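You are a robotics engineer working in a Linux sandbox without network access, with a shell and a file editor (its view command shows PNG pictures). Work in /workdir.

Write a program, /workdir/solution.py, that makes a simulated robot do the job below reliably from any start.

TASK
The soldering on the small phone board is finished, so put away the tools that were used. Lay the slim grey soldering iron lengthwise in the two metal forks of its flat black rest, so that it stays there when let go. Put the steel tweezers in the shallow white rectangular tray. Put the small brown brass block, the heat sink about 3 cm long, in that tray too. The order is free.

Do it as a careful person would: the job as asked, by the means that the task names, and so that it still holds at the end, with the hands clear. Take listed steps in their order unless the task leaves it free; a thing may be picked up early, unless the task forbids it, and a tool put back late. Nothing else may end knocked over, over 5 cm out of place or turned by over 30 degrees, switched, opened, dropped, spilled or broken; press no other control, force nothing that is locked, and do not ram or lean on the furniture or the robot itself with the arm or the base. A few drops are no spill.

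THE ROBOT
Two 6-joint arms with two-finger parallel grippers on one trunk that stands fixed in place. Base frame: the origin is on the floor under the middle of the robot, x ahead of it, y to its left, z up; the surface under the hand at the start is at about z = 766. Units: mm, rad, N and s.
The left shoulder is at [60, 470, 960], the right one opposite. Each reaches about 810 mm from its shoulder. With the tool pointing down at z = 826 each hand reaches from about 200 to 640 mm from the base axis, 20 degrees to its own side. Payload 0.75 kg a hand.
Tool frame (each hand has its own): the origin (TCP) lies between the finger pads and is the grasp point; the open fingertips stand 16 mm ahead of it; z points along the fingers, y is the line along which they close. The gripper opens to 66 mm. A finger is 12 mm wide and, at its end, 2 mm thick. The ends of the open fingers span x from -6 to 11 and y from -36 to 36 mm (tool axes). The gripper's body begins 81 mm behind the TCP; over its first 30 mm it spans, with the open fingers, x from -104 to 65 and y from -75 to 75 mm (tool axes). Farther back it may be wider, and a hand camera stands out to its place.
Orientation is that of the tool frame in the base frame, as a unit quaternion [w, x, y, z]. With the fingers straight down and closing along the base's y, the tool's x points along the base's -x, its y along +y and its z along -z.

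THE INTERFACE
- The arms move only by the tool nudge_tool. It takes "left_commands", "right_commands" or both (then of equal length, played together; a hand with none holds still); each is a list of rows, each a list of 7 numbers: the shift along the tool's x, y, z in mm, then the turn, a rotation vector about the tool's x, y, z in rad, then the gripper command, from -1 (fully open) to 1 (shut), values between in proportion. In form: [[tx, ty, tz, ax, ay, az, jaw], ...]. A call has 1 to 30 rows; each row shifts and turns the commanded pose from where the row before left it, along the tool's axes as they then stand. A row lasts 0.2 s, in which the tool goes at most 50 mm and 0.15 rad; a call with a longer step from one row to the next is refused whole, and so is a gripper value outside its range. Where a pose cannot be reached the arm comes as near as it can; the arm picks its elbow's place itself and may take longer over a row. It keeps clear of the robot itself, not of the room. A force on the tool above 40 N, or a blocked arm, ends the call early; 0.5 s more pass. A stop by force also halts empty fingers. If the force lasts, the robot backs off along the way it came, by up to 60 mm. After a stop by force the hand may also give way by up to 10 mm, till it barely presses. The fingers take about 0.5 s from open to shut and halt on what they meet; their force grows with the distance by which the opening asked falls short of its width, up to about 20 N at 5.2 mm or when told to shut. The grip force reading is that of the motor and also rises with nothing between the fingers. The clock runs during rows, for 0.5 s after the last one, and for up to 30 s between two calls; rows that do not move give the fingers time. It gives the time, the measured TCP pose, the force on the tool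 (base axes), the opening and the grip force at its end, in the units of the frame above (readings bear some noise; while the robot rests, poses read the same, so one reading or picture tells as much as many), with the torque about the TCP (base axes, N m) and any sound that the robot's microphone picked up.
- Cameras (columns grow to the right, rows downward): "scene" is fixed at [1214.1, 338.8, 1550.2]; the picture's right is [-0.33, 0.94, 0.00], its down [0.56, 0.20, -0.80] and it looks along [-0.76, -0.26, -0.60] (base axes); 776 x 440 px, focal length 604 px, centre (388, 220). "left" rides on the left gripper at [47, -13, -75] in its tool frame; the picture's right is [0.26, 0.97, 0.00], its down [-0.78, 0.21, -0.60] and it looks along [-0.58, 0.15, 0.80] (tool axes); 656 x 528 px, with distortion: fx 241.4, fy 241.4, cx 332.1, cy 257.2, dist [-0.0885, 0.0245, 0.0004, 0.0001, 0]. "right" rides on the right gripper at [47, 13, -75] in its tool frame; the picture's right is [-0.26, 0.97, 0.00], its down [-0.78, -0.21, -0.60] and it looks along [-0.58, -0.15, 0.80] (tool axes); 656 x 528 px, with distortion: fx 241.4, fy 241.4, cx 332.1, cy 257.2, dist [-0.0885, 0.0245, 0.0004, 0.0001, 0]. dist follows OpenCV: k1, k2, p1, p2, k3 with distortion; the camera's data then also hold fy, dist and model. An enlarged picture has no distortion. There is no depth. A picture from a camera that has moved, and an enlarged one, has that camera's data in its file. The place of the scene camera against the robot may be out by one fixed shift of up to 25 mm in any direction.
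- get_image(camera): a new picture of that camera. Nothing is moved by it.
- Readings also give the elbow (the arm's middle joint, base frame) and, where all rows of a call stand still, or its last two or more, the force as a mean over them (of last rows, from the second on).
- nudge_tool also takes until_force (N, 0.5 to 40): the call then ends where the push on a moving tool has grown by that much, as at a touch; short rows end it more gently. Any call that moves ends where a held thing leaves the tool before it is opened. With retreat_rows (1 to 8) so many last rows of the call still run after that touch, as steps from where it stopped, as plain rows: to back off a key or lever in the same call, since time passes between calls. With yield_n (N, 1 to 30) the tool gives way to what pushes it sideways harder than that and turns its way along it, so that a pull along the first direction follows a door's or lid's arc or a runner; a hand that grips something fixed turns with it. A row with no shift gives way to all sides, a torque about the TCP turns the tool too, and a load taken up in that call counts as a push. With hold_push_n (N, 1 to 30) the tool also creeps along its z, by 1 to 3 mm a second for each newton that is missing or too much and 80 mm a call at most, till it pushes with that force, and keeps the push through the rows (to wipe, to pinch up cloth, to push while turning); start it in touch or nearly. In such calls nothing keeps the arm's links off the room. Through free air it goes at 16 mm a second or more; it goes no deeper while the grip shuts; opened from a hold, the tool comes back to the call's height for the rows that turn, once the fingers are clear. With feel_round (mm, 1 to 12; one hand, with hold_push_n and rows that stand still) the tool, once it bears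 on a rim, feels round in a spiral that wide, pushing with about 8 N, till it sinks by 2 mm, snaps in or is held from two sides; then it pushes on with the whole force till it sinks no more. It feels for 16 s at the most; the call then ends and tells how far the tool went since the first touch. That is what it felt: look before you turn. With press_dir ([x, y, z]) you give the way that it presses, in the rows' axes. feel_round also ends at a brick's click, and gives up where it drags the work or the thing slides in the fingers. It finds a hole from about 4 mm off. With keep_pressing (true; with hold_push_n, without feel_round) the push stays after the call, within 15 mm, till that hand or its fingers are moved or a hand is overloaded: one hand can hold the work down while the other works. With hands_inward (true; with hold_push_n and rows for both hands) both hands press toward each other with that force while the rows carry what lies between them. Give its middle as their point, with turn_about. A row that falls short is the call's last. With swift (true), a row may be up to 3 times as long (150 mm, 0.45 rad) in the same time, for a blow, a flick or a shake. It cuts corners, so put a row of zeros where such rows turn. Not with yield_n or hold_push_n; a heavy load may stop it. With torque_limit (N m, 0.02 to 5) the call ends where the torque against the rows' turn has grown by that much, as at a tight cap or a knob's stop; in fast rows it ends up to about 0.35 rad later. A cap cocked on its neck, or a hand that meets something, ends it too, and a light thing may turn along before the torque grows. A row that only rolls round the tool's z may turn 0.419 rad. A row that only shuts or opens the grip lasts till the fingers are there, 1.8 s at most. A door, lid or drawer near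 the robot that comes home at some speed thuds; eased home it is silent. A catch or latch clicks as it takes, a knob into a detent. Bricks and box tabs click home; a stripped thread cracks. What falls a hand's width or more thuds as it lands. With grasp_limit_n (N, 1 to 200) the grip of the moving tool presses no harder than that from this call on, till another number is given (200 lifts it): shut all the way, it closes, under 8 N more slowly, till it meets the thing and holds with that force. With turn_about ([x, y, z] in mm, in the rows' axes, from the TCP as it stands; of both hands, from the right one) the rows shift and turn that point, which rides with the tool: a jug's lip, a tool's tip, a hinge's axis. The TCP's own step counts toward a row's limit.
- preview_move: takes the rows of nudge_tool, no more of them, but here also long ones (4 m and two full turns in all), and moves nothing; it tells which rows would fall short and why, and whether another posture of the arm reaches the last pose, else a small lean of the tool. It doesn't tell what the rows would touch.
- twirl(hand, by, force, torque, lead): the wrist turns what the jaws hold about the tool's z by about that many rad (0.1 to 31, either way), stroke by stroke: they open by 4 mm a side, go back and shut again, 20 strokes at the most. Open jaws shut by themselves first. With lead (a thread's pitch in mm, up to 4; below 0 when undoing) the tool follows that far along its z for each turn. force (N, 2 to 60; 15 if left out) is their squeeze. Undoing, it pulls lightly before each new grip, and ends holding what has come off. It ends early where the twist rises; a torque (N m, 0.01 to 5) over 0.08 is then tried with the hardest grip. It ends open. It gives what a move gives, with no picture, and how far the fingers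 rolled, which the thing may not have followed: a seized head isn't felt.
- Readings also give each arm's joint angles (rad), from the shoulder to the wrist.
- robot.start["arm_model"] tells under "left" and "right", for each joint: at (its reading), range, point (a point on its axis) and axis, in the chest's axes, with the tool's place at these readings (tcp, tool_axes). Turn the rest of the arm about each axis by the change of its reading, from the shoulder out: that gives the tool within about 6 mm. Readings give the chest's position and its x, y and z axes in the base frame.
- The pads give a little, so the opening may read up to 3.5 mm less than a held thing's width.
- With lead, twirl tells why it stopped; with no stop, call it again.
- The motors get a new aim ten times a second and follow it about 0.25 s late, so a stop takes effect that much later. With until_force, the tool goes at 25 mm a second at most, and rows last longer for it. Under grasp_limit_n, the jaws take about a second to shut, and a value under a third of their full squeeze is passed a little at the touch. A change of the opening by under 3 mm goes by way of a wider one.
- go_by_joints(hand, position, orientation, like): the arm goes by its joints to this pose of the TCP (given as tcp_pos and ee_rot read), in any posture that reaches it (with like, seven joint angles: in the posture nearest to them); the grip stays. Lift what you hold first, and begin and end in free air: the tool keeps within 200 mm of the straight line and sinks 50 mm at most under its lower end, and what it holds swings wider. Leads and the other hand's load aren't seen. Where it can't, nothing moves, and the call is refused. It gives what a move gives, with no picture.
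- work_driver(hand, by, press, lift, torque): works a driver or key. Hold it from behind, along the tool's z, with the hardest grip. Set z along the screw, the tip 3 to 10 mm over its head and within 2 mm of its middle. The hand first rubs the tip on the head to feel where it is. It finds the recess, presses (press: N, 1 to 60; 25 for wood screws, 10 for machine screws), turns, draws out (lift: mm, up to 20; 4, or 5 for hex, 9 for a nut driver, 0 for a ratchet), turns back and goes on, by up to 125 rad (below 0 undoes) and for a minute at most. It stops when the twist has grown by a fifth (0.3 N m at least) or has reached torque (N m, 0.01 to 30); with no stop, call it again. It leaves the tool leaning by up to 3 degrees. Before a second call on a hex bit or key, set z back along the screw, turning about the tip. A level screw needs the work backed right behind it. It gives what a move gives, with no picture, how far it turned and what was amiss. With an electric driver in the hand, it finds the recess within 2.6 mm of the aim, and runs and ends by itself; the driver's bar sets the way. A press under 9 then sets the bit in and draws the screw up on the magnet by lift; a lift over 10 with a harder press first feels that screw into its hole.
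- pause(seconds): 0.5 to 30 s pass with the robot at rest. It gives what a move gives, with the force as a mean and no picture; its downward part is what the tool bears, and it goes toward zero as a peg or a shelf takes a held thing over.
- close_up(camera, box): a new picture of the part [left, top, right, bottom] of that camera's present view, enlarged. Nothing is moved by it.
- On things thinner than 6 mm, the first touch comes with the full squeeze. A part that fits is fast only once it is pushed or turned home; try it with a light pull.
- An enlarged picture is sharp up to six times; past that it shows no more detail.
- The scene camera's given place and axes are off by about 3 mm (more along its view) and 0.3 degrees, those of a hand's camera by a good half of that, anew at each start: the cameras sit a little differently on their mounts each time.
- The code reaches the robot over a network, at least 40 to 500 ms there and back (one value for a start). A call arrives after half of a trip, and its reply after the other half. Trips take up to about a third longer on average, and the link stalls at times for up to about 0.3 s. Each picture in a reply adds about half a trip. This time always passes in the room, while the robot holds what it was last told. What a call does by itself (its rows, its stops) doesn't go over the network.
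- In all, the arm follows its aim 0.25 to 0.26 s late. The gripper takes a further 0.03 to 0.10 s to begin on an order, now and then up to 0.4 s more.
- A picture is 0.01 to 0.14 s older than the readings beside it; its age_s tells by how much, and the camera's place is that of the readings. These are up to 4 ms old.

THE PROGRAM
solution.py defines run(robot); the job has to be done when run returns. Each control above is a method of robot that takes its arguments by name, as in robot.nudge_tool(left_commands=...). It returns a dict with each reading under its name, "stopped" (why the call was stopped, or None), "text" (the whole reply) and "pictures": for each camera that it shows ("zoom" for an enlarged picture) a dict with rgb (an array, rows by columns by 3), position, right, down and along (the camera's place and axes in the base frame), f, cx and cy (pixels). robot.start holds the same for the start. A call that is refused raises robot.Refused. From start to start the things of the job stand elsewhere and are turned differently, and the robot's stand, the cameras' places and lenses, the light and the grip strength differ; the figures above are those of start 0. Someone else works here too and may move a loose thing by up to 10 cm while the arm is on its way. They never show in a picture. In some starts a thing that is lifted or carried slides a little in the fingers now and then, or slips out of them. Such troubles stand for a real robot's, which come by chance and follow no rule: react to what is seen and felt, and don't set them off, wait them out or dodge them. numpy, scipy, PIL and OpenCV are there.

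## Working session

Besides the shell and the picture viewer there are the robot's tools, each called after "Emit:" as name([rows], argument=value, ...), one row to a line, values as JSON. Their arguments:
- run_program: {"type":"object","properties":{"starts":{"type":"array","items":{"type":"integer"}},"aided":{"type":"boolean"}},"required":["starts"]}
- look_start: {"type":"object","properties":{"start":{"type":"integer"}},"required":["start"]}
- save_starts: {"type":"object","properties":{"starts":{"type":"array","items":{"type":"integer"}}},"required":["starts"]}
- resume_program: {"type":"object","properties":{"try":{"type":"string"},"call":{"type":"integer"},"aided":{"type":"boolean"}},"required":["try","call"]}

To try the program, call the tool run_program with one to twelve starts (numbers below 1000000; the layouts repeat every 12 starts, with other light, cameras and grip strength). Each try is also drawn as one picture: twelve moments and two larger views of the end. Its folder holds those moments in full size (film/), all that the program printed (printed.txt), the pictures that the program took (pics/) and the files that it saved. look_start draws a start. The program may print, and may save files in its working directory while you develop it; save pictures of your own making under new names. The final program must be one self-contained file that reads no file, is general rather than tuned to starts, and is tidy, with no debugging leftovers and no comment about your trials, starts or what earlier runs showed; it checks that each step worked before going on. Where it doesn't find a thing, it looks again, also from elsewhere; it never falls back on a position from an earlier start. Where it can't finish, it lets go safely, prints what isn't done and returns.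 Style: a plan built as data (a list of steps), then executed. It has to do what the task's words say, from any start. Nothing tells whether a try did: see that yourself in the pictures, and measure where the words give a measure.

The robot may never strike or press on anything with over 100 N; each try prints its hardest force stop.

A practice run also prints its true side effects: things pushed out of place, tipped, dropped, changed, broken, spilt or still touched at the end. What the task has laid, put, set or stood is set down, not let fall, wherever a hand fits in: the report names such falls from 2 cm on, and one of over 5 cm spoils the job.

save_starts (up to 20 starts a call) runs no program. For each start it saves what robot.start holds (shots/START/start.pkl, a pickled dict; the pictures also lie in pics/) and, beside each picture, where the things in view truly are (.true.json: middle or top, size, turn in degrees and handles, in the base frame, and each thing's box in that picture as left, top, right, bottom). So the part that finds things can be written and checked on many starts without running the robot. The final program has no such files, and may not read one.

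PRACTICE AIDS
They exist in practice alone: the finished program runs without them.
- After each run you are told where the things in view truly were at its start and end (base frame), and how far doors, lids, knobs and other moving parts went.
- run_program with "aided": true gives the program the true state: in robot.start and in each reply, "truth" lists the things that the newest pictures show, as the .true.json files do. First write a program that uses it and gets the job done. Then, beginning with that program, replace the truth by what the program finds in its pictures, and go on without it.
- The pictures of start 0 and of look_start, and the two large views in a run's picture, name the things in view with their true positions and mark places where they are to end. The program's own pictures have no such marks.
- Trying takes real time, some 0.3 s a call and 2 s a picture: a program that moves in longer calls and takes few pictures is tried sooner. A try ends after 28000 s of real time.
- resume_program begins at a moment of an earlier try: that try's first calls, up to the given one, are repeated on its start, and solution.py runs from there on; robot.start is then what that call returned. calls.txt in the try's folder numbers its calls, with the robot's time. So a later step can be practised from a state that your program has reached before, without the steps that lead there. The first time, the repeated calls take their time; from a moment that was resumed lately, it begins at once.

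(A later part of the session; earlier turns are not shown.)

Emit:
run_program(starts=[38,49,59,68,73,42,43,52], aided=true)

```text
start 38: the program ran to its end; ended at 1678 s after 670 calls; force stops 0; side effects: tweezers on the floor; tray on the floor; tray was pushed out of place; tweezers was dropped, not set down; tray was dropped, not set down; picture: runs/012_start38/film.png
truly, at the start (base frame, mm): soldering iron middle [362.0, -36.0, 776.0], turned -27.0 degrees; iron rest top [446.0, -50.0, 803.0], turned 151.0 degrees; steel tweezers middle [411.0, 149.0, 775.0], turned 173.0 degrees; parts tray top [460.0, 220.0, 770.0], turned -92.0 degrees; brass heat sink middle [607.0, 95.0, 774.0], turned 35.0 degrees; hot air wand middle [382.0, 381.0, 902.0], turned -96.0 degrees; meter max button middle [458.0, 312.0, 802.0], slid to -0.0 (shut 0.0, open 2.0); red test plug middle [380.0, 332.0, 811.0], turned -99.0 degrees; meter range dial middle [424.0, 343.0, 802.0], turned to -0.0 degrees (shut -120.0, open 120.0); meter hold button middle [466.0, 363.0, 798.0], slid to -0.0 (shut 0.0, open 2.0); black test plug middle [371.0, 342.0, 805.0], turned -99.0 degrees; multimeter middle [457.0, 336.0, 781.0], turned -99.0 degrees; iron temperature knob middle [351.0, 463.0, 849.0], turned to 0.0 degrees (shut -120.0, open 120.0); iron rest middle [458.0, -57.0, 801.0], turned -119.0 degrees; dirty usb cable middle [454.0, -117.0, 771.0]; round opening pick middle [445.0, -150.0, 770.0], turned -90.0 degrees
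truly, at the end (base frame, mm): soldering iron middle [429.0, -40.0, 806.0], turned -117.0 degrees; iron rest top [446.0, -50.0, 803.0], turned 151.0 degrees; steel tweezers middle [191.0, 248.0, 5.0], turned -109.0 degrees; brass heat sink middle [608.0, 94.0, 774.0], turned 35.0 degrees; hot air wand middle [382.0, 381.0, 902.0], turned -96.0 degrees; red test plug middle [380.0, 332.0, 811.0], turned -99.0 degrees; glue cap middle [334.0, -259.0, 767.0], turned -93.0 degrees; black test plug middle [371.0, 342.0, 805.0], turned -99.0 degrees; glue tube middle [392.0, -262.0, 775.0], turned -93.0 degrees; gold usb-c plug middle [388.0, -297.0, 763.0], turned -96.0 degrees; black usb-c plug middle [411.0, -238.0, 763.0], turned -86.0 degrees; charging port board middle [392.0, -318.0, 760.0], turned -90.0 degrees; meter range dial middle [424.0, 343.0, 802.0], turned to -0.0 degrees (shut -120.0, open 120.0); meter max button middle [458.0, 312.0, 802.0], slid to -0.0 (shut 0.0, open 2.0); blue bit holder middle [446.0, -239.0, 763.0], turned -71.0 degrees; sim holder middle [401.0, 74.0, 772.0], turned -83.0 degrees
truly, parts that move: meter max button slides from 0 (shut) to 2 (open) mm: -0 at the start, -0 to -0 on the way, -0 at the end; meter range dial turns from -120 (shut) to 120 (open) degrees: -0 at the start, -0 to -0 on the way, -0 at the end; meter hold button slides from 0 (shut) to 2 (open) mm: -0 at the start, -0 to -0 on the way, -0 at the end; iron temperature knob turns from -120 (shut) to 120 (open) degrees: 0 at the start, 0 to 0 on the way, 0 at the end; uv torch button slides from 0 (shut) to 2 (open) mm: -0 at the start, -0 to -0 on the way, -0 at the end; tweezer leaf turns from 0 (shut) to 10 (open) degrees: -0 at the start, -0 to 10.5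 on the way, 10.5 at the end; iron switch slides from 0 (shut) to 12 (open) mm: -0 at the start, -0 to -0 on the way, -0 at the end
Setback with the tweezers, at set_down: it slipped out of the fingers
Setback with the tweezers, at approach: the tweezers is not where it was
Setback with the tweezers, at find: the tweezers is nowhere to be seen
Setback with the tweezers, at take: it slipped out of the fingers
Setback with the tweezers, at find: the tray is nowhere to be seen
Setback with the heat sink, at find: the tray is nowhere to be seen
Setback with the heat sink, at find: the tray is nowhere to be seen
Setback with the heat sink, at find: the tray is nowhere to be seen
Setback with the heat sink, at find: the tray is nowhere to be seen
Setback with the heat sink, at find: the tray is nowhere to be seen
Done: the soldering iron into the iron rest
NOT done: the tweezers into the tray
NOT done: the heat sink into the tray

start 49: the program ran to its end; ended at 365 s after 158 calls; force stops 0; side effects: none; picture: runs/012_start49/film.png
truly, at the start (base frame, mm): soldering iron middle [363.0, -36.0, 776.0], turned -26.0 degrees; iron rest top [446.0, -53.0, 803.0], turned 150.0 degrees; steel tweezers middle [411.0, 148.0, 775.0], turned 173.0 degrees; parts tray top [460.0, 220.0, 770.0], turned -92.0 degrees; brass heat sink middle [597.0, 118.0, 774.0], turned -76.0 degrees; hot air wand middle [382.0, 381.0, 902.0], turned -96.0 degrees; iron rest middle [458.0, -59.0, 800.0], turned -119.0 degrees; round opening pick middle [445.0, -150.0, 770.0], turned -90.0 degrees; dirty usb cable middle [454.0, -117.0, 771.0]; red backing film middle [465.0, -140.0, 770.0], turned -90.0 degrees; glue cap middle [334.0, -259.0, 767.0], turned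 -93.0 degrees; glue tube middle [392.0, -262.0, 775.0], turned -93.0 degrees; cable tag middle [395.0, -245.0, 762.0], turned -90.0 degrees; black usb-c plug middle [411.0, -238.0, 763.0], turned -86.0 degrees; red test plug middle [381.0, 332.0, 811.0], turned -99.0 degrees; brown usb-c plug middle [495.0, -168.0, 769.0], turned -76.0 degrees
truly, at the end (base frame, mm): soldering iron middle [430.0, -41.0, 807.0], turned -118.0 degrees; iron rest top [446.0, -52.0, 803.0], turned 150.0 degrees; steel tweezers middle [460.0, 224.0, 775.0], turned -152.0 degrees; parts tray top [461.0, 219.0, 770.0], turned -92.0 degrees; brass heat sink middle [473.0, 251.0, 774.0], turned 13.0 degrees; hot air wand middle [382.0, 381.0, 902.0], turned -96.0 degrees; red test plug middle [381.0, 332.0, 811.0], turned -99.0 degrees; black test plug middle [371.0, 342.0, 805.0], turned -99.0 degrees; glue cap middle [334.0, -259.0, 767.0], turned -93.0 degrees; glue tube middle [392.0, -262.0, 775.0], turned -93.0 degrees; meter range dial middle [424.0, 343.0, 802.0], turned to -0.0 degrees (shut -120.0, open 120.0); gold usb-c plug middle [388.0, -297.0, 763.0], turned -96.0 degrees; black usb-c plug middle [411.0, -238.0, 763.0], turned -86.0 degrees; meter max button middle [458.0, 312.0, 802.0], slid to -0.0 (shut 0.0, open 2.0); charging port board middle [392.0, -318.0, 760.0], turned -90.0 degrees; tweezer leaf middle [452.0, 220.0, 775.0], turned to -0.0 degrees (shut 0.0, open 10.0)
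truly, parts that move: iron temperature knob turns from -120 (shut) to 120 (open) degrees: 0 at the start, 0 to 0 on the way, 0 at the end; meter range dial turns from -120 (shut) to 120 (open) degrees: -0 at the start, -0 to -0 on the way, -0 at the end; tweezer leaf turns from 0 (shut) to 10 (open) degrees: -0 at the start, -0 to 10.5 on the way, -0 at the end; meter max button slides from 0 (shut) to 2 (open) mm: -0 at the start, -0 to -0 on the way, -0 at the end; uv torch button slides from 0 (shut) to 2 (open) mm: -0 at the start, -0 to -0 on the way, -0 at the end
Done: the soldering iron into the iron rest
Done: the tweezers into the tray
Done: the heat sink into the tray

start 59: the program ran to its end; ended at 373 s after 185 calls; force stops 0; side effects: none; picture: runs/012_start59/film.png
truly, at the start (base frame, mm): soldering iron middle [412.0, 15.0, 776.0], turned -27.0 degrees; iron rest top [496.0, -4.0, 803.0], turned 150.0 degrees; steel tweezers middle [461.0, 198.0, 775.0], turned 173.0 degrees; parts tray top [510.0, 270.0, 770.0], turned -92.0 degrees; brass heat sink middle [600.0, 178.0, 774.0], turned 147.0 degrees; glue cap middle [384.0, -209.0, 767.0], turned -93.0 degrees; hot air wand middle [432.0, 431.0, 902.0], turned -96.0 degrees; tweezer leaf middle [452.0, 200.0, 775.0], turned to -0.0 degrees (shut 0.0, open 10.0); round opening pick middle [495.0, -100.0, 770.0], turned -90.0 degrees; cable tag middle [445.0, -195.0, 762.0], turned -90.0 degrees; glue tube middle [442.0, -212.0, 775.0], turned -93.0 degrees; dirty usb cable middle [504.0, -67.0, 771.0]; red test plug middle [431.0, 382.0, 811.0], turned -99.0 degrees; black usb-c plug middle [461.0, -188.0, 763.0], turned -86.0 degrees; iron rest middle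 [507.0, -10.0, 800.0], turned -120.0 degrees; red backing film middle [515.0, -90.0, 770.0], turned -90.0 degrees
truly, at the end (base frame, mm): soldering iron middle [481.0, 9.0, 807.0], turned -119.0 degrees; iron rest top [496.0, -2.0, 803.0], turned 150.0 degrees; steel tweezers middle [519.0, 272.0, 775.0], turned 150.0 degrees; parts tray top [510.0, 270.0, 770.0], turned -92.0 degrees; brass heat sink middle [528.0, 236.0, 776.0], turned 164.0 degrees; glue cap middle [384.0, -209.0, 767.0], turned -93.0 degrees; hot air wand middle [432.0, 431.0, 902.0], turned -96.0 degrees; glue tube middle [442.0, -212.0, 775.0], turned -93.0 degrees; red test plug middle [431.0, 382.0, 811.0], turned -99.0 degrees; gold usb-c plug middle [438.0, -247.0, 763.0], turned -96.0 degrees; charging port board middle [442.0, -268.0, 760.0], turned -90.0 degrees; black test plug middle [421.0, 392.0, 805.0], turned -99.0 degrees; sim holder middle [450.0, 124.0, 772.0], turned -83.0 degrees; black usb-c plug middle [461.0, -188.0, 763.0], turned -86.0 degrees; phone main board middle [472.0, 132.0, 771.0], turned -83.0 degrees; flex strip middle [467.0, -302.0, 760.0], turned -90.0 degrees
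truly, parts that move: tweezer leaf turns from 0 (shut) to 10 (open) degrees: -0 at the start, -0 to 10.5 on the way, -0 at the end; meter range dial turns from -120 (shut) to 120 (open) degrees: -0 at the start, -0 to -0 on the way, -0 at the end; meter max button slides from 0 (shut) to 2 (open) mm: -0 at the start, -0 to -0 on the way, -0 at the end; uv torch button slides from 0 (shut) to 2 (open) mm: -0 at the start, -0 to -0 on the way, -0 at the end
Setback with the heat sink, at approach: the heat sink is not where it was
Done: the soldering iron into the iron rest
Done: the tweezers into the tray
Done: the heat sink into the tray

start 68: the program ran to its end; ended at 391 s after 182 calls; force stops 0; side effects: none; picture: runs/012_start68/film.png
truly, at the start (base frame, mm): soldering iron middle [416.0, -37.0, 776.0], turned -23.0 degrees; iron rest top [497.0, -52.0, 804.0], turned 153.0 degrees; steel tweezers middle [461.0, 148.0, 775.0], turned 172.0 degrees; parts tray top [510.0, 220.0, 770.0], turned -92.0 degrees; brass heat sink middle [568.0, 121.0, 774.0], turned -51.0 degrees; hot air wand middle [432.0, 381.0, 902.0], turned -96.0 degrees; red test plug middle [431.0, 332.0, 811.0], turned -99.0 degrees; tweezer leaf middle [452.0, 150.0, 775.0], turned to -0.0 degrees (shut 0.0, open 10.0); black test plug middle [421.0, 342.0, 805.0], turned -99.0 degrees; parts tray middle [510.0, 220.0, 774.0], turned -90.0 degrees; meter range dial middle [474.0, 343.0, 802.0], turned to -0.0 degrees (shut -120.0, open 120.0); meter max button middle [508.0, 312.0, 802.0], slid to -0.0 (shut 0.0, open 2.0); phone main board middle [472.0, 82.0, 771.0], turned -83.0 degrees; multimeter middle [507.0, 336.0, 781.0], turned -99.0 degrees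; iron temperature knob middle [401.0, 462.0, 849.0], turned to 0.0 degrees (shut -120.0, open 120.0); wire offcut middle [598.0, 173.0, 771.0], turned -90.0 degrees
truly, at the end (base frame, mm): soldering iron middle [482.0, -43.0, 807.0], turned -109.0 degrees; iron rest top [497.0, -50.0, 804.0], turned 153.0 degrees; steel tweezers middle [519.0, 220.0, 775.0], turned 150.0 degrees; parts tray top [510.0, 220.0, 770.0], turned -92.0 degrees; brass heat sink middle [498.0, 251.0, 774.0], turned 16.0 degrees; hot air wand middle [432.0, 381.0, 902.0], turned -96.0 degrees; glue cap middle [384.0, -259.0, 767.0], turned -93.0 degrees; red test plug middle [431.0, 332.0, 811.0], turned -99.0 degrees; black test plug middle [421.0, 342.0, 805.0], turned -99.0 degrees; glue tube middle [442.0, -262.0, 775.0], turned -93.0 degrees; gold usb-c plug middle [438.0, -297.0, 763.0], turned -96.0 degrees; charging port board middle [442.0, -318.0, 760.0], turned -90.0 degrees; black usb-c plug middle [461.0, -238.0, 763.0], turned -86.0 degrees; meter range dial middle [474.0, 343.0, 802.0], turned to -0.0 degrees (shut -120.0, open 120.0); sim holder middle [450.0, 74.0, 772.0], turned -83.0 degrees; meter max button middle [508.0, 312.0, 802.0], slid to -0.0 (shut 0.0, open 2.0)
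truly, parts that move: tweezer leaf turns from 0 (shut) to 10 (open) degrees: -0 at the start, -0 to 10.5 on the way, -0 at the end; meter range dial turns from -120 (shut) to 120 (open) degrees: -0 at the start, -0 to -0 on the way, -0 at the end; meter max button slides from 0 (shut) to 2 (open) mm: -0 at the start, -0 to -0 on the way, -0 at the end; iron temperature knob turns from -120 (shut) to 120 (open) degrees: 0 at the start, 0 to 0 on the way, 0 at the end; air flow knob turns from -120 (shut) to 120 (open) degrees: -120 at the start, -120 to -120 on the way, -120 at the end; uv torch button slides from 0 (shut) to 2 (open) mm: -0 at the start, -0 to -0 on the way, -0 at the end; meter hold button slides from 0 (shut) to 2 (open) mm: -0 at the start, -0 to -0 on the way, -0 at the end
Done: the soldering iron into the iron rest
Done: the tweezers into the tray
Done: the heat sink into the tray

start 73: the program ran to its end; ended at 306 s after 158 calls; force stops 0; side effects: none; picture: runs/012_start73/film.png
truly, at the start (base frame, mm): soldering iron middle [363.0, -36.0, 776.0], turned -26.0 degrees; iron rest top [446.0, -53.0, 803.0], turned 150.0 degrees; steel tweezers middle [411.0, 149.0, 775.0], turned 173.0 degrees; parts tray top [460.0, 220.0, 770.0], turned -92.0 degrees; brass heat sink middle [597.0, 118.0, 774.0], turned -75.0 degrees; hot air wand middle [382.0, 381.0, 902.0], turned -96.0 degrees; red test plug middle [380.0, 332.0, 811.0], turned -99.0 degrees; tweezer leaf middle [402.0, 151.0, 775.0], turned to -0.0 degrees (shut 0.0, open 10.0); black test plug middle [371.0, 342.0, 805.0], turned -99.0 degrees; meter max button middle [458.0, 312.0, 802.0], slid to -0.0 (shut 0.0, open 2.0); parts tray middle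 [460.0, 220.0, 774.0], turned -90.0 degrees; meter range dial middle [424.0, 343.0, 802.0], turned to -0.0 degrees (shut -120.0, open 120.0); sim holder middle [400.0, 74.0, 772.0], turned -83.0 degrees; phone main board middle [422.0, 83.0, 771.0], turned -83.0 degrees; shield can middle [424.0, 66.0, 772.0], turned -83.0 degrees; multimeter middle [457.0, 336.0, 781.0], turned -99.0 degrees
truly, at the end (base frame, mm): soldering iron middle [431.0, -42.0, 807.0], turned -117.0 degrees; iron rest top [446.0, -51.0, 803.0], turned 150.0 degrees; steel tweezers middle [459.0, 224.0, 775.0], turned -152.0 degrees; parts tray top [460.0, 220.0, 770.0], turned -92.0 degrees; brass heat sink middle [470.0, 251.0, 774.0], turned 26.0 degrees; hot air wand middle [382.0, 381.0, 902.0], turned -96.0 degrees; glue cap middle [334.0, -259.0, 767.0], turned -93.0 degrees; red test plug middle [380.0, 332.0, 811.0], turned -99.0 degrees; black test plug middle [371.0, 342.0, 805.0], turned -99.0 degrees; glue tube middle [392.0, -262.0, 775.0], turned -93.0 degrees; gold usb-c plug middle [388.0, -297.0, 763.0], turned -96.0 degrees; charging port board middle [392.0, -318.0, 760.0], turned -90.0 degrees; black usb-c plug middle [411.0, -238.0, 763.0], turned -86.0 degrees; meter range dial middle [424.0, 343.0, 802.0], turned to -0.0 degrees (shut -120.0, open 120.0); sim holder middle [400.0, 74.0, 772.0], turned -83.0 degrees; tweezer leaf middle [451.0, 221.0, 775.0], turned to -0.0 degrees (shut 0.0, open 10.0)
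truly, parts that move: tweezer leaf turns from 0 (shut) to 10 (open) degrees: -0 at the start, -0 to 10.5 on the way, -0 at the end; meter max button slides from 0 (shut) to 2 (open) mm: -0 at the start, -0 to -0 on the way, -0 at the end; meter range dial turns from -120 (shut) to 120 (open) degrees: -0 at the start, -0 to -0 on the way, -0 at the end; iron temperature knob turns from -120 (shut) to 120 (open) degrees: 0 at the start, 0 to 0 on the way, 0 at the end; uv torch button slides from 0 (shut) to 2 (open) mm: -0 at the start, -0 to -0 on the way, -0 at the end; meter hold button slides from 0 (shut) to 2 (open) mm: -0 at the start, -0 to -0 on the way, -0 at the end
Done: the soldering iron into the iron rest
Done: the tweezers into the tray
Done: the heat sink into the tray

start 42: the program ran to its end; ended at 342 s after 170 calls; force stops 4, the hardest at 40 N; side effects: none; picture: runs/012_start42/film.png
truly, at the start (base frame, mm): soldering iron middle [416.0, -37.0, 776.0], turned -23.0 degrees; iron rest top [497.0, -49.0, 804.0], turned 153.0 degrees; steel tweezers middle [461.0, 148.0, 775.0], turned 173.0 degrees; parts tray top [510.0, 220.0, 770.0], turned -92.0 degrees; brass heat sink middle [674.0, 128.0, 774.0], turned -158.0 degrees; iron rest middle [509.0, -55.0, 801.0], turned -117.0 degrees; dirty usb cable middle [504.0, -117.0, 771.0]; hot air wand middle [432.0, 381.0, 902.0], turned -96.0 degrees; round opening pick middle [495.0, -150.0, 770.0], turned -90.0 degrees; red backing film middle [515.0, -140.0, 770.0], turned -90.0 degrees; sim holder middle [450.0, 74.0, 772.0], turned -83.0 degrees; glue cap middle [384.0, -259.0, 767.0], turned -93.0 degrees; red test plug middle [431.0, 332.0, 811.0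], turned -99.0 degrees; tweezer leaf middle [452.0, 150.0, 775.0], turned to -0.0 degrees (shut 0.0, open 10.0); cable tag middle [445.0, -245.0, 762.0], turned -90.0 degrees; phone main board middle [472.0, 82.0, 771.0], turned -83.0 degrees
truly, at the end (base frame, mm): soldering iron middle [481.0, -41.0, 807.0], turned -110.0 degrees; iron rest top [497.0, -49.0, 803.0], turned 153.0 degrees; steel tweezers middle [521.0, 218.0, 775.0], turned 150.0 degrees; parts tray top [515.0, 215.0, 770.0], turned -92.0 degrees; brass heat sink middle [534.0, 193.0, 776.0], turned -72.0 degrees; hot air wand middle [432.0, 381.0, 902.0], turned -96.0 degrees; red test plug middle [431.0, 332.0, 811.0], turned -99.0 degrees; black test plug middle [421.0, 342.0, 805.0], turned -99.0 degrees; glue cap middle [384.0, -259.0, 767.0], turned -93.0 degrees; glue tube middle [442.0, -262.0, 775.0], turned -93.0 degrees; meter range dial middle [474.0, 343.0, 802.0], turned to -0.0 degrees (shut -120.0, open 120.0); gold usb-c plug middle [438.0, -297.0, 763.0], turned -96.0 degrees; black usb-c plug middle [461.0, -238.0, 763.0], turned -86.0 degrees; meter max button middle [508.0, 312.0, 802.0], slid to -0.0 (shut 0.0, open 2.0); charging port board middle [442.0, -318.0, 760.0], turned -90.0 degrees; blue bit holder middle [496.0, -239.0, 763.0], turned -71.0 degrees
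truly, parts that move: tweezer leaf turns from 0 (shut) to 10 (open) degrees: -0 at the start, -0 to 10.5 on the way, -0 at the end; iron temperature knob turns from -120 (shut) to 120 (open) degrees: 0 at the start, 0 to 0 on the way, 0 at the end; meter range dial turns from -120 (shut) to 120 (open) degrees: -0 at the start, -0 to -0 on the way, -0 at the end; meter max button slides from 0 (shut) to 2 (open) mm: -0 at the start, -0 to -0 on the way, -0 at the end; uv torch button slides from 0 (shut) to 2 (open) mm: -0 at the start, -0 to -0 on the way, -0 at the end; meter hold button slides from 0 (shut) to 2 (open) mm: -0 at the start, -0 to -0 on the way, -0 at the end
Done: the soldering iron into the iron rest
Done: the tweezers into the tray
Done: the heat sink into the tray

start 43: the program ran to its end; ended at 320 s after 166 calls; force stops 0; side effects: none; picture: runs/012_start43/film.png
truly, at the start (base frame, mm): soldering iron middle [363.0, -36.0, 776.0], turned -26.0 degrees; iron rest top [446.0, -51.0, 803.0], turned 150.0 degrees; steel tweezers middle [411.0, 149.0, 775.0], turned 173.0 degrees; parts tray top [460.0, 220.0, 770.0], turned -92.0 degrees; brass heat sink middle [539.0, 139.0, 774.0], turned -108.0 degrees; hot air wand middle [382.0, 381.0, 902.0], turned -96.0 degrees; red test plug middle [380.0, 332.0, 811.0], turned -99.0 degrees; meter max button middle [458.0, 312.0, 802.0], slid to -0.0 (shut 0.0, open 2.0); tweezer leaf middle [402.0, 151.0, 775.0], turned to -0.0 degrees (shut 0.0, open 10.0); parts tray middle [460.0, 220.0, 774.0], turned -90.0 degrees; black test plug middle [371.0, 342.0, 805.0], turned -99.0 degrees; meter range dial middle [424.0, 343.0, 802.0], turned to -0.0 degrees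 (shut -120.0, open 120.0); multimeter middle [457.0, 336.0, 781.0], turned -99.0 degrees; meter hold button middle [466.0, 363.0, 798.0], slid to -0.0 (shut 0.0, open 2.0); phone main board middle [422.0, 83.0, 771.0], turned -83.0 degrees; sim holder middle [400.0, 74.0, 772.0], turned -83.0 degrees
truly, at the end (base frame, mm): soldering iron middle [432.0, -38.0, 805.0], turned -119.0 degrees; iron rest top [447.0, -49.0, 803.0], turned 150.0 degrees; steel tweezers middle [464.0, 212.0, 779.0], turned 150.0 degrees; parts tray top [460.0, 220.0, 770.0], turned -92.0 degrees; brass heat sink middle [451.0, 249.0, 774.0], turned 128.0 degrees; hot air wand middle [382.0, 381.0, 902.0], turned -96.0 degrees; red test plug middle [380.0, 332.0, 811.0], turned -99.0 degrees; glue cap middle [334.0, -259.0, 767.0], turned -93.0 degrees; black test plug middle [371.0, 342.0, 805.0], turned -99.0 degrees; glue tube middle [392.0, -262.0, 775.0], turned -93.0 degrees; gold usb-c plug middle [388.0, -297.0, 763.0], turned -96.0 degrees; black usb-c plug middle [411.0, -238.0, 763.0], turned -86.0 degrees; meter range dial middle [424.0, 343.0, 802.0], turned to -0.0 degrees (shut -120.0, open 120.0); charging port board middle [392.0, -318.0, 760.0], turned -90.0 degrees; meter max button middle [458.0, 312.0, 802.0], slid to -0.0 (shut 0.0, open 2.0); tweezer leaf middle [457.0, 217.0, 778.0], turned to -0.0 degrees (shut 0.0, open 10.0)
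truly, parts that move: meter max button slides from 0 (shut) to 2 (open) mm: -0 at the start, -0 to -0 on the way, -0 at the end; tweezer leaf turns from 0 (shut) to 10 (open) degrees: -0 at the start, -0 to 10.5 on the way, -0 at the end; meter range dial turns from -120 (shut) to 120 (open) degrees: -0 at the start, -0 to -0 on the way, -0 at the end; meter hold button slides from 0 (shut) to 2 (open) mm: -0 at the start, -0 to -0 on the way, -0 at the end; iron temperature knob turns from -120 (shut) to 120 (open) degrees: 0 at the start, 0 to 0 on the way, 0 at the end; uv torch button slides from 0 (shut) to 2 (open) mm: -0 at the start, -0 to -0 on the way, -0 at the end
Done: the soldering iron into the iron rest
Done: the tweezers into the tray
Done: the heat sink into the tray

start 52: the program ran to its end; ended at 368 s after 189 calls; force stops 0; side effects: none; picture: runs/012_start52/film.png
truly, at the start (base frame, mm): soldering iron middle [362.0, -36.0, 776.0], turned -27.0 degrees; iron rest top [446.0, -51.0, 803.0], turned 150.0 degrees; steel tweezers middle [411.0, 148.0, 775.0], turned 173.0 degrees; parts tray top [460.0, 220.0, 770.0], turned -92.0 degrees; brass heat sink middle [592.0, 126.0, 774.0], turned 161.0 degrees; hot air wand middle [382.0, 381.0, 902.0], turned -96.0 degrees; red test plug middle [381.0, 332.0, 811.0], turned -99.0 degrees; black test plug middle [371.0, 342.0, 805.0], turned -99.0 degrees; meter max button middle [458.0, 312.0, 802.0], slid to -0.0 (shut 0.0, open 2.0); meter range dial middle [424.0, 343.0, 802.0], turned to -0.0 degrees (shut -120.0, open 120.0); parts tray middle [460.0, 220.0, 774.0], turned -90.0 degrees; tweezer leaf middle [402.0, 150.0, 775.0], turned to -0.0 degrees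 (shut 0.0, open 10.0); multimeter middle [457.0, 336.0, 781.0], turned -99.0 degrees; meter hold button middle [466.0, 363.0, 798.0], slid to -0.0 (shut 0.0, open 2.0); iron rest middle [458.0, -58.0, 800.0], turned -119.0 degrees; dirty usb cable middle [454.0, -117.0, 771.0]
truly, at the end (base frame, mm): soldering iron middle [432.0, -40.0, 806.0], turned -118.0 degrees; iron rest top [446.0, -51.0, 803.0], turned 150.0 degrees; steel tweezers middle [470.0, 217.0, 775.0], turned 152.0 degrees; parts tray top [461.0, 219.0, 770.0], turned -91.0 degrees; brass heat sink middle [446.0, 253.0, 773.0], turned -170.0 degrees; hot air wand middle [382.0, 381.0, 902.0], turned -96.0 degrees; red test plug middle [381.0, 332.0, 811.0], turned -99.0 degrees; black test plug middle [371.0, 342.0, 805.0], turned -99.0 degrees; glue cap middle [334.0, -259.0, 767.0], turned -93.0 degrees; glue tube middle [392.0, -262.0, 775.0], turned -93.0 degrees; meter range dial middle [424.0, 343.0, 802.0], turned to -0.0 degrees (shut -120.0, open 120.0); gold usb-c plug middle [388.0, -297.0, 763.0], turned -96.0 degrees; black usb-c plug middle [411.0, -238.0, 763.0], turned -86.0 degrees; meter max button middle [458.0, 312.0, 802.0], slid to -0.0 (shut 0.0, open 2.0); charging port board middle [392.0, -318.0, 760.0], turned -90.0 degrees; blue bit holder middle [446.0, -239.0, 763.0], turned -71.0 degrees
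truly, parts that move: meter max button slides from 0 (shut) to 2 (open) mm: -0 at the start, -0 to -0 on the way, -0 at the end; meter range dial turns from -120 (shut) to 120 (open) degrees: -0 at the start, -0 to -0 on the way, -0 at the end; tweezer leaf turns from 0 (shut) to 10 (open) degrees: -0 at the start, -0 to 8.5 on the way, -0 at the end; meter hold button slides from 0 (shut) to 2 (open) mm: -0 at the start, -0 to -0 on the way, -0 at the end; uv torch button slides from 0 (shut) to 2 (open) mm: -0 at the start, -0 to -0 on the way, -0 at the end; iron temperature knob turns from -120 (shut) to 120 (open) degrees: 0 at the start, 0 to 0 on the way, 0 at the end
Setback with the heat sink, at approach: the heat sink is not where it was
Done: the soldering iron into the iron rest
Done: the tweezers into the tray
Done: the heat sink into the tray
```

```bash
cd /workdir && grep -v "locate\|rough\|survey\|stroke right" runs/012_start38/log.txt | sed -n '/STEP take tweezers/,$p' | grep -v "TRUTH [^s]\|TRUTH sol" | cut -c1-200 | awk '!/stroke/ || NR<45' | head -150
```

```text
84 171s STEP take tweezers
84 171s at grasp [ 0.63  0.77 -1.51  0.   -0.   -0.  ]
85 180s     TRUTH steel tweezers (409. 148. 775. 168.)
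85 180s closed 3.2
86 182s     TRUTH steel tweezers (410. 148. 786. 168.)
86 182s   stroke left 8 [ 0 -1 -1  0  1  0] [-0.5 -9.4  5.1 -0.4  0.7 -0.3] miss [-0.59  0.11  3.2 ]
88 182s inspect tweezers (0.61 0.64 0.64 0.64 0.64 0.43 0.55) [ 0.59  0.22  2.03 -0.   -0.59  0.93] [412.49 161.48 783.4 ] opening 3.2
88 182s STEP carry tweezers
88 182s berth 8.517 [ 2.02 -4.23  7.  ] 149.82 [466.99 233.1  789.12] yaw -120 z [ 0.01 -0.04 -1.  ] span 470 q [-0.55  0.83  1.37 -0.03  0.91  1.51]
89 188s     TRUTH steel tweezers (410. 149. 803. 168.)
89 188s   stroke left 4 [ 0 -1 -1  0  1  0] [-2.8  6.5 -9.4  3.1  9.3 -7.4] miss [-0.14 -0.99 -0.68]
90 191s     TRUTH steel tweezers (464. 220. 802. 146.)
90 191s   stroke left 14 [ 1  1 -1 -1  1  1] [ 2.9  1.4 -1.1  5.8 -3.5  1.3] miss [ 1.98  1.53 -0.4 ]
90 191s STEP set_down tweezers
92 191s     TRUTH steel tweezers (463. 220. 801. 146.)
92 191s inspect tweezers (0.66 0.66 0.67 0.57 0.39 0.38 0.66) [-0.16 -0.12 -1.67 -0.01  1.35 -0.2 ] [467.41 233.15 801.58] opening 3.2
92 191s confirm tray 0.79 [ 0.17 -0.97  0.9  -0.05  0.02  0.02] [464.94 232.14 768.49]
93 195s     TRUTH steel tweezers (465. 221. 792. 146.)
93 195s   stroke left 6 [ 1  1  1 -1 -1  1] [ 0.6  6.6 -6.3 -0.9  3.  -3.7] miss [ 0.68 -0.24 -1.52]
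94 196s     TRUTH steel tweezers (467. 221. 791. 146.)
94 196s   stroke left 3 [ 1  1 -1  0  1 -1] [-4.2 -4.8 11.4  6.2 -9.2 -7.7] miss [-1.92  0.06 -0.62]
95 198s     TRUTH steel tweezers (466. 220. 791. 146.)
95 198s   stroke left 3 [-1 -1  1  1 -1 -1] [ 0.8 -0.3  5.   3.1 -3.3  0.6] miss [-0.52  1.36 -1.12]
96 199s     TRUTH steel tweezers (466. 221. 790. 146.)
96 199s   stroke left 3 [ 1  0  1  1 -1  0] [-0.3 -0.7  0.5  3.4  1.4 -5.4] miss [-0.12  0.56  0.18]
98 199s inspect tweezers (0.63 0.63 0.63 0.64 0.63 0.42 0.39) [ 0.18 -0.05 -0.52 -0.01 -0.09 -0.06] [469.32 233.96 790.15] opening 3.2
98 199s confirm tray 0.77 [ 0.01 -0.11  0.06 -0.02  0.02 -0.01] [464.95 232.04 768.56]
99 203s     TRUTH steel tweezers (466. 221. 781. 146.)
99 203s   stroke left 7 [-1  1  1  1 -1 -1] [-1.4  2.9 -0.8  0.8  0.4 -0.9] miss [-0.51 -0.31 -1.18]
100 204s     TRUTH steel tweezers (464. 220. 779. 146.)
100 204s   stroke left 3 [-1  1  0  0  0  0] [ 2.7  2.4 -5.7  0.9  5.9  2.9] miss [1.19 0.89 0.22]
101 206s     TRUTH steel tweezers (464. 221. 779. 146.)
101 206s   stroke left 3 [ 1  1 -1  0  1  0] [ 1.8 -0.7  1.5 -2.  -6.1  4.1] miss [0.99 0.09 0.02]
103 206s     TRUTH steel tweezers (465. 221. 780. 146.)
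103 206s inspect tweezers (0.71 0.72 0.72 0.66 0.72 0.58 0.49) [-0.02 -0.04  0.11 -0.01  0.14  0.08] [468.15 234.09 779.46] opening 3.2
103 206s confirm tray 0.77 [-0.02 -0.14  0.09 -0.01  0.04  0.04] [464.93 231.89 768.65]
104 209s     TRUTH steel tweezers (464. 221. 775. 146.)
104 209s   stroke left 5 [ 1  1  1 -1 -1  1] [-0.5  0.1 -3.8  2.8  4.8  1.2] miss [ 0.45 -0.06  0.82]
104 209s SETBACK it slipped out of the fingers
104 209s STEP look_round soldering iron
105 212s     TRUTH steel tweezers (465. 220. 852. 146.)
105 212s   stroke left 9 [ 0 -1 -1  1  1 -1] [ 1.1 -2.8  2.2  1.3 -1.6  2.5] miss [0.29 0.75 0.7 ]
106 214s     TRUTH steel tweezers (465. 160. 850. 146.)
106 214s   stroke left 5 [-1  1 -1  1  1 -1] [ 2.9 -7.7  5.3 -0.8 -3.5  6.8] miss [0.69 1.18 2.43]
107 220s     TRUTH steel tweezers (243. 217. 1053. -95.)
108 222s     TRUTH steel tweezers (190. 249. 5. -100.)
126 244s confirm iron rest 0.63 [ 0.13 -0.76  0.62  0.11  0.06 -0.1 ] [462.45 -43.7  786.17]
126 244s confirm soldering iron 0.76 [-0.1  -0.15 -0.02  0.07  0.15 -0.  ] [433.3  -27.1  806.92]
126 244s confirm tray 0.78 [-0.1   1.32 -1.08  0.11 -0.12 -0.01] [464.83 233.21 767.56]
126 244s confirm tweezers 0.16 [ 0.87  2.02 -2.96  0.03  0.17 -6.55] [411.5  164.28 771.24]
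126 244s confirm heat sink 0.7 [ 0.01  0.02 -0.08 -0.04 -0.2  -0.24] [611.53 106.85 773.99]
126 244s STEP find soldering iron
126 244s STEP find tweezers
126 244s detect tweezers 0.482 [296.68 -38.66 754.8 ]@87.8,[-3.26 56.77]
145 299s confirm iron rest 0.63 [-0.05 -0.03  0.05 -0.04  0.04  0.03] [462.4  -43.74 786.22]
145 299s confirm soldering iron 0.76 [ 0.08  0.1  -0.02  0.02  0.09  0.19] [433.38 -26.99 806.9 ]
145 299s confirm tray 0.77 [-0.07 -0.09 -0.02 -0.02 -0.02  0.02] [464.76 233.12 767.54]
145 299s confirm heat sink 0.71 [ 0.02 -0.02  0.03 -0.03 -0.03  0.52] [611.55 106.82 774.02]
145 299s detect tweezers 0.447 [435.7  -30.01 809.3 ]@156.2,[-5.61 16.44]
163 350s confirm iron rest 0.67 [-0.    0.    0.1  -0.06  0.12  0.16] [462.4  -43.73 786.33]
163 350s confirm soldering iron 0.76 [-0.05  0.1  -0.05 -0.02 -0.07 -0.06] [433.33 -26.9  806.85]
163 350s confirm tray 0.81 [ 0.07  0.13  0.22  0.11  0.09 -0.05] [464.83 233.25 767.76]
163 350s confirm heat sink 0.68 [-0.09  0.18 -0.24  0.03 -0.19 -0.75] [611.46 107.01 773.79]
163 350s detect tweezers 0.537 [427.34 240.63 767.1 ]@-89.4,[ 9.58 56.04]
163 350s STEP find heat sink
163 350s STEP choose_grasp tweezers
163 350s grasp left ((-10 0 0) [0. 0. 1.] 11. 2. 0.667) 16.053 [427.22 248.   780.11] yaw -91 z [-0.   -0.09 -1.  ] span 424 q [-0.54  0.74  1.59 -0.1   0.77  1.06]
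163 350s STEP approach tweezers
168 389s confirm tweezers 0.5 [-0.28 -0.45 -1.14  0.33  0.07 -0.11] [427.07 240.18 765.97]
171 392s confirm tweezers 0.43 [ 0.04 -0.47 -0.13  0.42  0.02 -0.15] [427.1  239.71 765.84]
177 400s confirm tweezers 0.38 [ 0.56 -0.26 -0.44 -0.56  0.02 -0.04] [427.67 239.45 765.39]
177 400s SETBACK the tweezers is not where it was
177 400s STEP look_round soldering iron
200 438s confirm iron rest 0.62 [ 0.07  0.   -0.17  0.11 -0.15 -0.2 ] [462.47 -43.73 786.16]
200 438s confirm soldering iron 0.76 [-0.04 -0.23  0.1  -0.   -0.04 -0.15] [433.29 -27.13 806.95]
200 438s confirm tray 0.78 [ 0.77 -1.01 -0.16 -0.11 -0.22  0.06] [465.6  232.24 767.6 ]
200 438s confirm heat sink 0.69 [ 0.08 -0.11  0.16 -0.03 -0.07  0.29] [611.55 106.9  773.95]
200 438s STEP find soldering iron
200 438s STEP find tweezers
200 438s detect tweezers 0.478 [427.5  234.35 765.02]@-90.8,[  5.47 -56.56]
219 492s confirm iron rest 0.63 [-0.09  0.01  0.04 -0.06  0.04  0.04] [462.38 -43.72 786.2 ]
219 492s confirm soldering iron 0.77 [ 0.03  0.16 -0.1   0.04  0.14  0.22] [433.32 -26.97 806.86]
219 492s confirm tray 0.77 [-0.06 -0.16 -0.03 -0.08 -0.    0.02] [465.54 232.08 767.56]
219 492s confirm heat sink 0.7 [-0.04 -0.18  0.11 -0.03  0.03  0.49] [611.51 106.72 774.06]
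219 492s detect tweezers 0.495 [428.24 232.4  766.49]@89.9,[ -7.93 -55.88]
237 543s confirm iron rest 0.67 [ 0.06 -0.04  0.08  0.04  0.15  0.2 ] [462.44 -43.76 786.28]
237 543s confirm soldering iron 0.75 [ 0.02  0.03 -0.05 -0.01 -0.05 -0.08] [433.34 -26.94 806.81]
237 543s confirm tray 0.8 [ 0.04  0.25  0.23  0.2   0.17 -0.06] [465.58 232.32 767.79]
237 543s confirm heat sink 0.67 [-0.    0.42 -0.36  0.01 -0.08 -0.66] [611.51 107.14 773.7 ]
237 543s detect tweezers 0.524 [427.64 237.19 768.43]@-89.2,[14.49 55.37]
237 543s SETBACK the tweezers is nowhere to be seen
237 543s STEP look_round soldering iron
255 595s confirm iron rest 0.63 [-0.04  0.08 -0.1  -0.01 -0.2  -0.26] [462.4  -43.68 786.18]
255 595s confirm soldering iron 0.76 [-0.04 -0.11  0.1  -0.04 -0.12 -0.15] [433.3  -27.05 806.91]
255 595s confirm tray 0.78 [ 0.01 -0.02 -0.22 -0.11 -0.05  0.03] [465.59 232.31 767.57]
255 595s confirm heat sink 0.7 [ 0.05 -0.28  0.29 -0.01 -0.03  0.04] [611.56 106.86 773.99]
255 595s STEP find soldering iron
255 595s STEP find tweezers
255 595s detect tweezers 0.486 [427.57 235.3  765.08]@-90.3,[ 6.53 56.55]
274 650s confirm iron rest 0.63 [-0.01 -0.03  0.   -0.04  0.06  0.05] [462.4  -43.71 786.18]
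274 650s confirm soldering iron 0.77 [ 0.06  0.12 -0.07  0.04  0.15  0.22] [433.37 -26.93 806.84]
274 650s confirm tray 0.77 [-0.06 -0.09 -0.04 -0.07 -0.04  0.04] [465.53 232.21 767.52]
274 650s confirm heat sink 0.71 [-0.01 -0.01  0.02 -0.11  0.03  0.84] [611.55 106.85 774.01]
274 650s detect tweezers 0.486 [428.28 235.51 766.37]@89.7,[ -7.32 -55.79]
292 701s confirm iron rest 0.66 [0.04 0.02 0.09 0.1  0.14 0.2 ] [462.43 -43.69 786.27]
292 701s confirm soldering iron 0.76 [-0.03  0.02 -0.01 -0.02 -0.06 -0.08] [433.33 -26.91 806.83]
292 701s confirm tray 0.81 [ 0.09  0.1   0.39  0.24  0.13 -0.09] [465.62 232.32 767.91]
292 701s confirm heat sink 0.68 [-0.08  0.15 -0.24  0.07 -0.13 -0.98] [611.47 107.   773.77]
292 701s detect tweezers 0.53 [427.94 236.83 766.67]@-89.2,[10.44 55.85]
292 701s STEP find heat sink
292 701s STEP choose_grasp tweezers
292 701s grasp left ((0 0 0) [0. 0. 1.] 11. 2. 0.) 15.066 [427.9  233.23 780.67] yaw -91 z [-0.  0. -1.] span 443 q [-0.61  0.78  1.5   0.01  0.86  0.92]
292 701s STEP approach tweezers
297 740s confirm tweezers 0.5 [-0.26 -1.23 -0.8   0.66  0.02 -0.17] [427.68 235.6  765.86]
302 746s confirm tweezers 0.44 [-0.02 -1.43 -0.83  0.08  0.   -0.13] [427.65 234.18 765.03]
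308 754s confirm tweezers 0.41 [ 1.02 -1.56 -0.99 -0.7   0.01  0.05] [428.67 232.62 764.05]
311 762s STEP take tweezers
311 762s at grasp [ 4.56 -2.25  7.81 -0.01 -0.02  0.01]
312 784s closed 6.5
313 787s SETBACK it slipped out of the fingers
313 787s STEP look_round soldering iron
318 800s     TRUTH steel tweezers (191. 248. 5. -109.)
336 823s confirm iron rest 0.63 [-0.33 -0.03 -0.46 -0.05 -0.13 -0.2 ] [462.1  -43.72 785.8 ]
336 823s confirm soldering iron 0.75 [-0.72 -0.69 -0.22  0.03  0.19  0.5 ] [432.62 -27.6  806.61]
336 823s confirm tray 0.08 [-1.11  2.81 -0.11 -1.25 -0.56  1.52] [464.51 235.13 767.8 ]
336 823s confirm heat sink 0.7 [ 0.59 -0.19 -0.1   0.   -0.03  1.11] [612.06 106.81 773.67]
336 823s confirm tweezers 0.01 [-0.12 -0.61 -1.04  0.47 -0.02 -0.09] [428.55 232.01 763.01]
336 823s STEP find soldering iron
336 823s STEP find tweezers
336 823s detect tray 0.292 [500.93 241.54 763.92]@4.6,[-1.23 11.46]
355 875s confirm iron rest 0.64 [ 0.05 -0.04  0.07 -0.08  0.03  0.02] [462.15 -43.76 785.88]
355 875s confirm soldering iron 0.77 [ 0.11  0.2  -0.11 -0.01  0.    0.08] [432.72 -27.4  806.5 ]
355 875s confirm heat sink 0.72 [-0.07 -0.12  0.01  0.03 -0.02  0.24] [611.99 106.69 773.68]
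355 875s detect tray 0.298 [501.49 241.7  763.71]@4.9,[-1.37 11.49]
376 926s confirm iron rest 0.65 [0.   0.1  0.03 0.07 0.04 0.16] [462.16 -43.66 785.9 ]
376 926s confirm soldering iron 0.74 [-0.    0.31 -0.32  0.02  0.06  0.02] [432.72 -27.09 806.18]
376 926s confirm heat sink 0.64 [ 0.11  1.06 -0.87 -0.18 -0.19 -0.66] [612.1  107.75 772.81]
376 926s detect tray 0.341 [650.54 283.56 754.52]@-87.8,[ 1.44 -1.57]
376 926s SETBACK the tray is nowhere to be seen
376 926s STEP look_round soldering iron
395 977s confirm iron rest 0.63 [ 0.02 -0.04 -0.11  0.02 -0.09 -0.2 ] [462.18 -43.69 785.79]
395 977s confirm soldering iron 0.77 [-0.02 -0.37  0.34 -0.06 -0.18 -0.2 ] [432.7  -27.46 806.52]
395 977s confirm heat sink 0.7 [-0.07 -1.01  0.84  0.07 -0.05  0.18] [612.04 106.74 773.65]
395 977s STEP find soldering iron
395 977s STEP find heat sink
395 977s detect tray 0.288 [523.08 242.9  763.73]@4.4,[-1.13 10.85]
414 1030s confirm iron rest 0.64 [-0.05 -0.09  0.11 -0.03  0.03  0.04] [462.13 -43.78 785.9 ]
414 1030s confirm soldering iron 0.77 [-0.   -0.04  0.06  0.04  0.16  0.21] [432.69 -27.5  806.58]
414 1030s confirm heat sink 0.71 [-0.02 -0.09  0.11  0.01  0.02  0.41] [612.02 106.65 773.76]
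414 1030s detect tray 0.291 [501.72 241.73 763.66]@4.8,[-1.25 11.42]
```

```bash
cd /workdir && f(){ grep -v "locate\|rough\|survey\|stroke right" runs/012_start$1/log.txt | sed -n "/$2/,/$3/p" | cut -c1-200; }; f 43 "STEP take tweezers" "STEP approach heat" | grep -v stroke; grep "check \(True\|False\)" runs/012_start43/log.txt; echo; f 59 "STEP take heat" "STEP review" | grep -v stroke; ls runs/012_start43/show* | tr '\n' ' '
```

```text
90 179s STEP take tweezers
90 179s at grasp [ 0.48 -0.11 -0.43 -0.   -0.    0.  ]
91 187s     TRUTH steel tweezers (409. 148. 776. 167.)
91 187s closed 1.6
92 190s     TRUTH steel tweezers (409. 147. 786. 167.)
94 190s inspect tweezers (0.63 0.65 0.57 0.7 0.65 0.65 0.62) [ 9.07  0.14  0.11 -0.02  0.54  0.49] [395.96 173.91 785.73] opening 1.6
94 190s STEP carry tweezers
94 190s berth 8.008 [-2.35  4.25  7.  ] -29.937 [445.42 229.73 788.82] yaw -119 z [-0.01 -0.04 -1.  ] span 470 q [-0.53  0.83  1.37 -0.13  0.91  1.55]
95 194s     TRUTH steel tweezers (408. 148. 798. 167.)
96 198s     TRUTH steel tweezers (462. 212. 801. 146.)
96 198s STEP set_down tweezers
98 198s inspect tweezers (0.59 0.57 0.6 0.56 0.59 0.49 0.58) [-0.32  0.03  0.57 -0.   -0.09  0.32] [452.51 237.4  800.29] opening 1.6
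98 198s confirm tray 0.74 [-0.02  0.19  0.25  0.31  0.48  0.  ] [447.37 237.7  767.9 ]
99 202s     TRUTH steel tweezers (463. 214. 791. 146.)
100 203s     TRUTH steel tweezers (461. 214. 789. 146.)
102 203s inspect tweezers (0.6 0.6 0.63 0.56 0.62 0.49 0.6) [-0.07 -0.02 -0.25 -0.    0.04  0.14] [451.73 239.88 788.86] opening 1.6
102 203s confirm tray 0.76 [ 0.17 -0.14  0.41  0.17  0.02 -0.09] [447.54 237.56 768.32]
103 207s     TRUTH steel tweezers (461. 214. 779. 146.)
105 207s     TRUTH steel tweezers (461. 214. 780. 146.)
105 207s inspect tweezers (0.61 0.62 0.58 0.55 0.55 0.59 0.5) [-0.09 -0.01  0.12 -0.   -0.02 -0.04] [451.85 239.23 778.88] opening 1.6
105 207s confirm tray 0.75 [-0.06 -0.11  0.09 -0.01  0.04  0.11] [447.48 237.45 768.4 ]
106 210s     TRUTH steel tweezers (462. 214. 778. 146.)
108 213s at berth [ 0.51 -0.32  1.93 -0.   -0.   -0.  ]
108 213s STEP let_go tweezers
109 216s     TRUTH steel tweezers (464. 212. 779. 150.)
109 216s opened 18.9 19.
110 219s STEP check tweezers
112 219s confirm tray 0.79 [ 0.06  0.02 -0.11 -0.16  0.02 -0.13] [447.54 237.47 768.3 ]
112 219s confirm tweezers 0.58 [-3.92 -6.71  1.31 -0.33 -0.86 -2.9 ] [448.35 232.96 778.56]
112 219s check True [ 4.83  0.78 10.12]@-32.8,[-0.19  0.95]
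112 219s STEP choose_grasp heat sink
112 219s grasp left ((0 0 0) [0. 1. 0.] 17.5 2. 0.) 7.893 [528.5  161.95 788.38] yaw 84 z [-0.03 -0.26 -0.97] span 555 q [-0.49  1.13  0.82 -0.34  1.08 -1.87]
112 219s STEP approach heat sink
65 133s check True [-30.09   3.05  23.24]@4.8,[0.31 9.64]
112 219s check True [ 4.83  0.78 10.12]@-32.8,[-0.19  0.95]
159 309s check True [-29.2  -10.26   6.24]@-131.5,[ 0.07 -0.13]
164 319s check True [-29.24   2.08  25.05]@4.8,[ 0.24 10.96]
165 319s check True [4.31 0.74 9.98]@-32.4,[0.26 1.27]
166 319s check True [-29.61 -10.67   5.94]@-131.2,[-0.01 -0.03]

156 325s STEP take heat sink
156 325s at grasp [-0.9   0.21 -1.03 -0.    0.01  0.  ]
157 328s     TRUTH brass heat sink (541. 170. 774. 155.)
157 328s closed 15.9
158 330s     TRUTH brass heat sink (536. 172. 775. 155.)
159 333s     TRUTH brass heat sink (541. 170. 787. 155.)
161 333s inspect heat sink (0.64 0.67 0.68 0.67 0.67 0.65 0.67) [-0.05  0.04 -0.44  0.    0.38 -0.87] [535.15 188.87 787.16] opening 15.9
161 333s STEP carry heat sink
161 333s berth 5.025 [35.22 18.76  6.5 ] -93.797 [522.86 254.33 789.64] yaw -5 z [ 0.27 -0.04 -0.96] span 477 q [-0.53  0.87  1.33  0.23  0.7  -0.5 ]
162 337s     TRUTH brass heat sink (540. 171. 807. 155.)
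163 340s     TRUTH brass heat sink (529. 235. 808. 164.)
163 340s STEP set_down heat sink
165 340s inspect heat sink (0.65 0.67 0.5 0.67 0.67 0.68 0.67) [-0.26  0.03  0.07  0.01  0.34  0.19] [523.57 253.23 808.24] opening 15.9
165 340s confirm tray 0.82 [-0.01 -0.27 -0.01 -0.28 -0.35  0.  ] [505.1  288.86 767.92]
166 344s     TRUTH brass heat sink (530. 235. 789. 165.)
168 344s inspect heat sink (0.66 0.69 0.54 0.68 0.69 0.69 0.67) [ 0.13  0.03 -0.07  0.01 -0.08 -0.7 ] [524.51 253.59 789.67] opening 15.9
168 344s confirm tray 0.81 [ 0.07  0.12 -0.07  0.   -0.03 -0.04] [505.16 288.98 767.86]
169 347s     TRUTH brass heat sink (527. 235. 779. 164.)
170 349s     TRUTH brass heat sink (529. 236. 779. 164.)
172 349s inspect heat sink (0.62 0.62 0.49 0.35 0.62 0.63 0.61) [-0.14  0.02  0.16  0.01  0.41  0.08] [523.58 254.03 779.66] opening 15.9
172 349s confirm tray 0.79 [-0.05 -0.15  0.06 -0.04 -0.08 -0.02] [505.11 288.83 767.92]
173 352s     TRUTH brass heat sink (530. 235. 776. 164.)
174 354s     TRUTH brass heat sink (528. 236. 776. 164.)
174 354s at berth [-0.56  0.66  0.13  0.   -0.   -0.  ]
174 354s STEP let_go heat sink
175 357s opened 24.6 25.5
176 360s STEP check heat sink
178 360s confirm tray 0.84 [-0.11  0.1  -0.07  0.01  0.06  0.08] [505.   288.93 767.85]
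178 360s confirm heat sink 0.73 [-0.46 -0.42 -0.42  0.14  0.58 -0.64] [522.65 254.03 775.52]
178 360s check True [35.1  17.79  6.32]@-94.5,[ 0.55 -0.18]
178 360s STEP review soldering iron
runs/012_start43/show000_23.jpg runs/012_start43/show001_23.jpg runs/012_start43/show002_23.jpg runs/012_start43/show003_23.jpg runs/012_start43/show004_23.jpg runs/012_start43/show005_29.jpg runs/012_start43/show006_33.jpg runs/012_start43/show007_39.jpg runs/012_start43/show008_46.jpg runs/012_start43/show009_51.jpg runs/012_start43/show010_51.jpg runs/012_start43/show011_55.jpg runs/012_start43/show012_55.jpg runs/012_start43/show013_60.jpg runs/012_start43/show014_60.jpg runs/012_start43/show015_65.jpg runs/012_start43/show016_65.jpg runs/012_start43/show017_75.jpg runs/012_start43/show018_81.jpg runs/012_start43/show019_87.jpg runs/012_start43/show020_94.jpg runs/012_start43/show021_98.jpg runs/012_start43/show022_98.jpg runs/012_start43/show023_102.jpg runs/012_start43/show024_102.jpg runs/012_start43/show025_105.jpg runs/012_start43/show026_105.jpg runs/012_start43/show027_112.jpg runs/012_start43/show028_112.jpg runs/012_start43/show029_120.jpg runs/012_start43/show030_126.jpg runs/012_start43/show031_132.jpg runs/012_start43/show032_139.jpg runs/012_start43/show033_145.jpg runs/012_start43/show034_145.jpg runs/012_start43/show035_148.jpg runs/012_start43/show036_148.jpg runs/012_start43/show037_153.jpg runs/012_start43/show038_153.jpg runs/012_start43/show039_159.jpg runs/012_start43/show040_159.jpg runs/012_start43/show041_164.jpg runs/012_start43/show042_164.jpg runs/012_start43/show043_165.jpg runs/012_start43/show044_165.jpg runs/012_start43/show045_166.jpg runs/012_start43/show046_166.jpg 
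```

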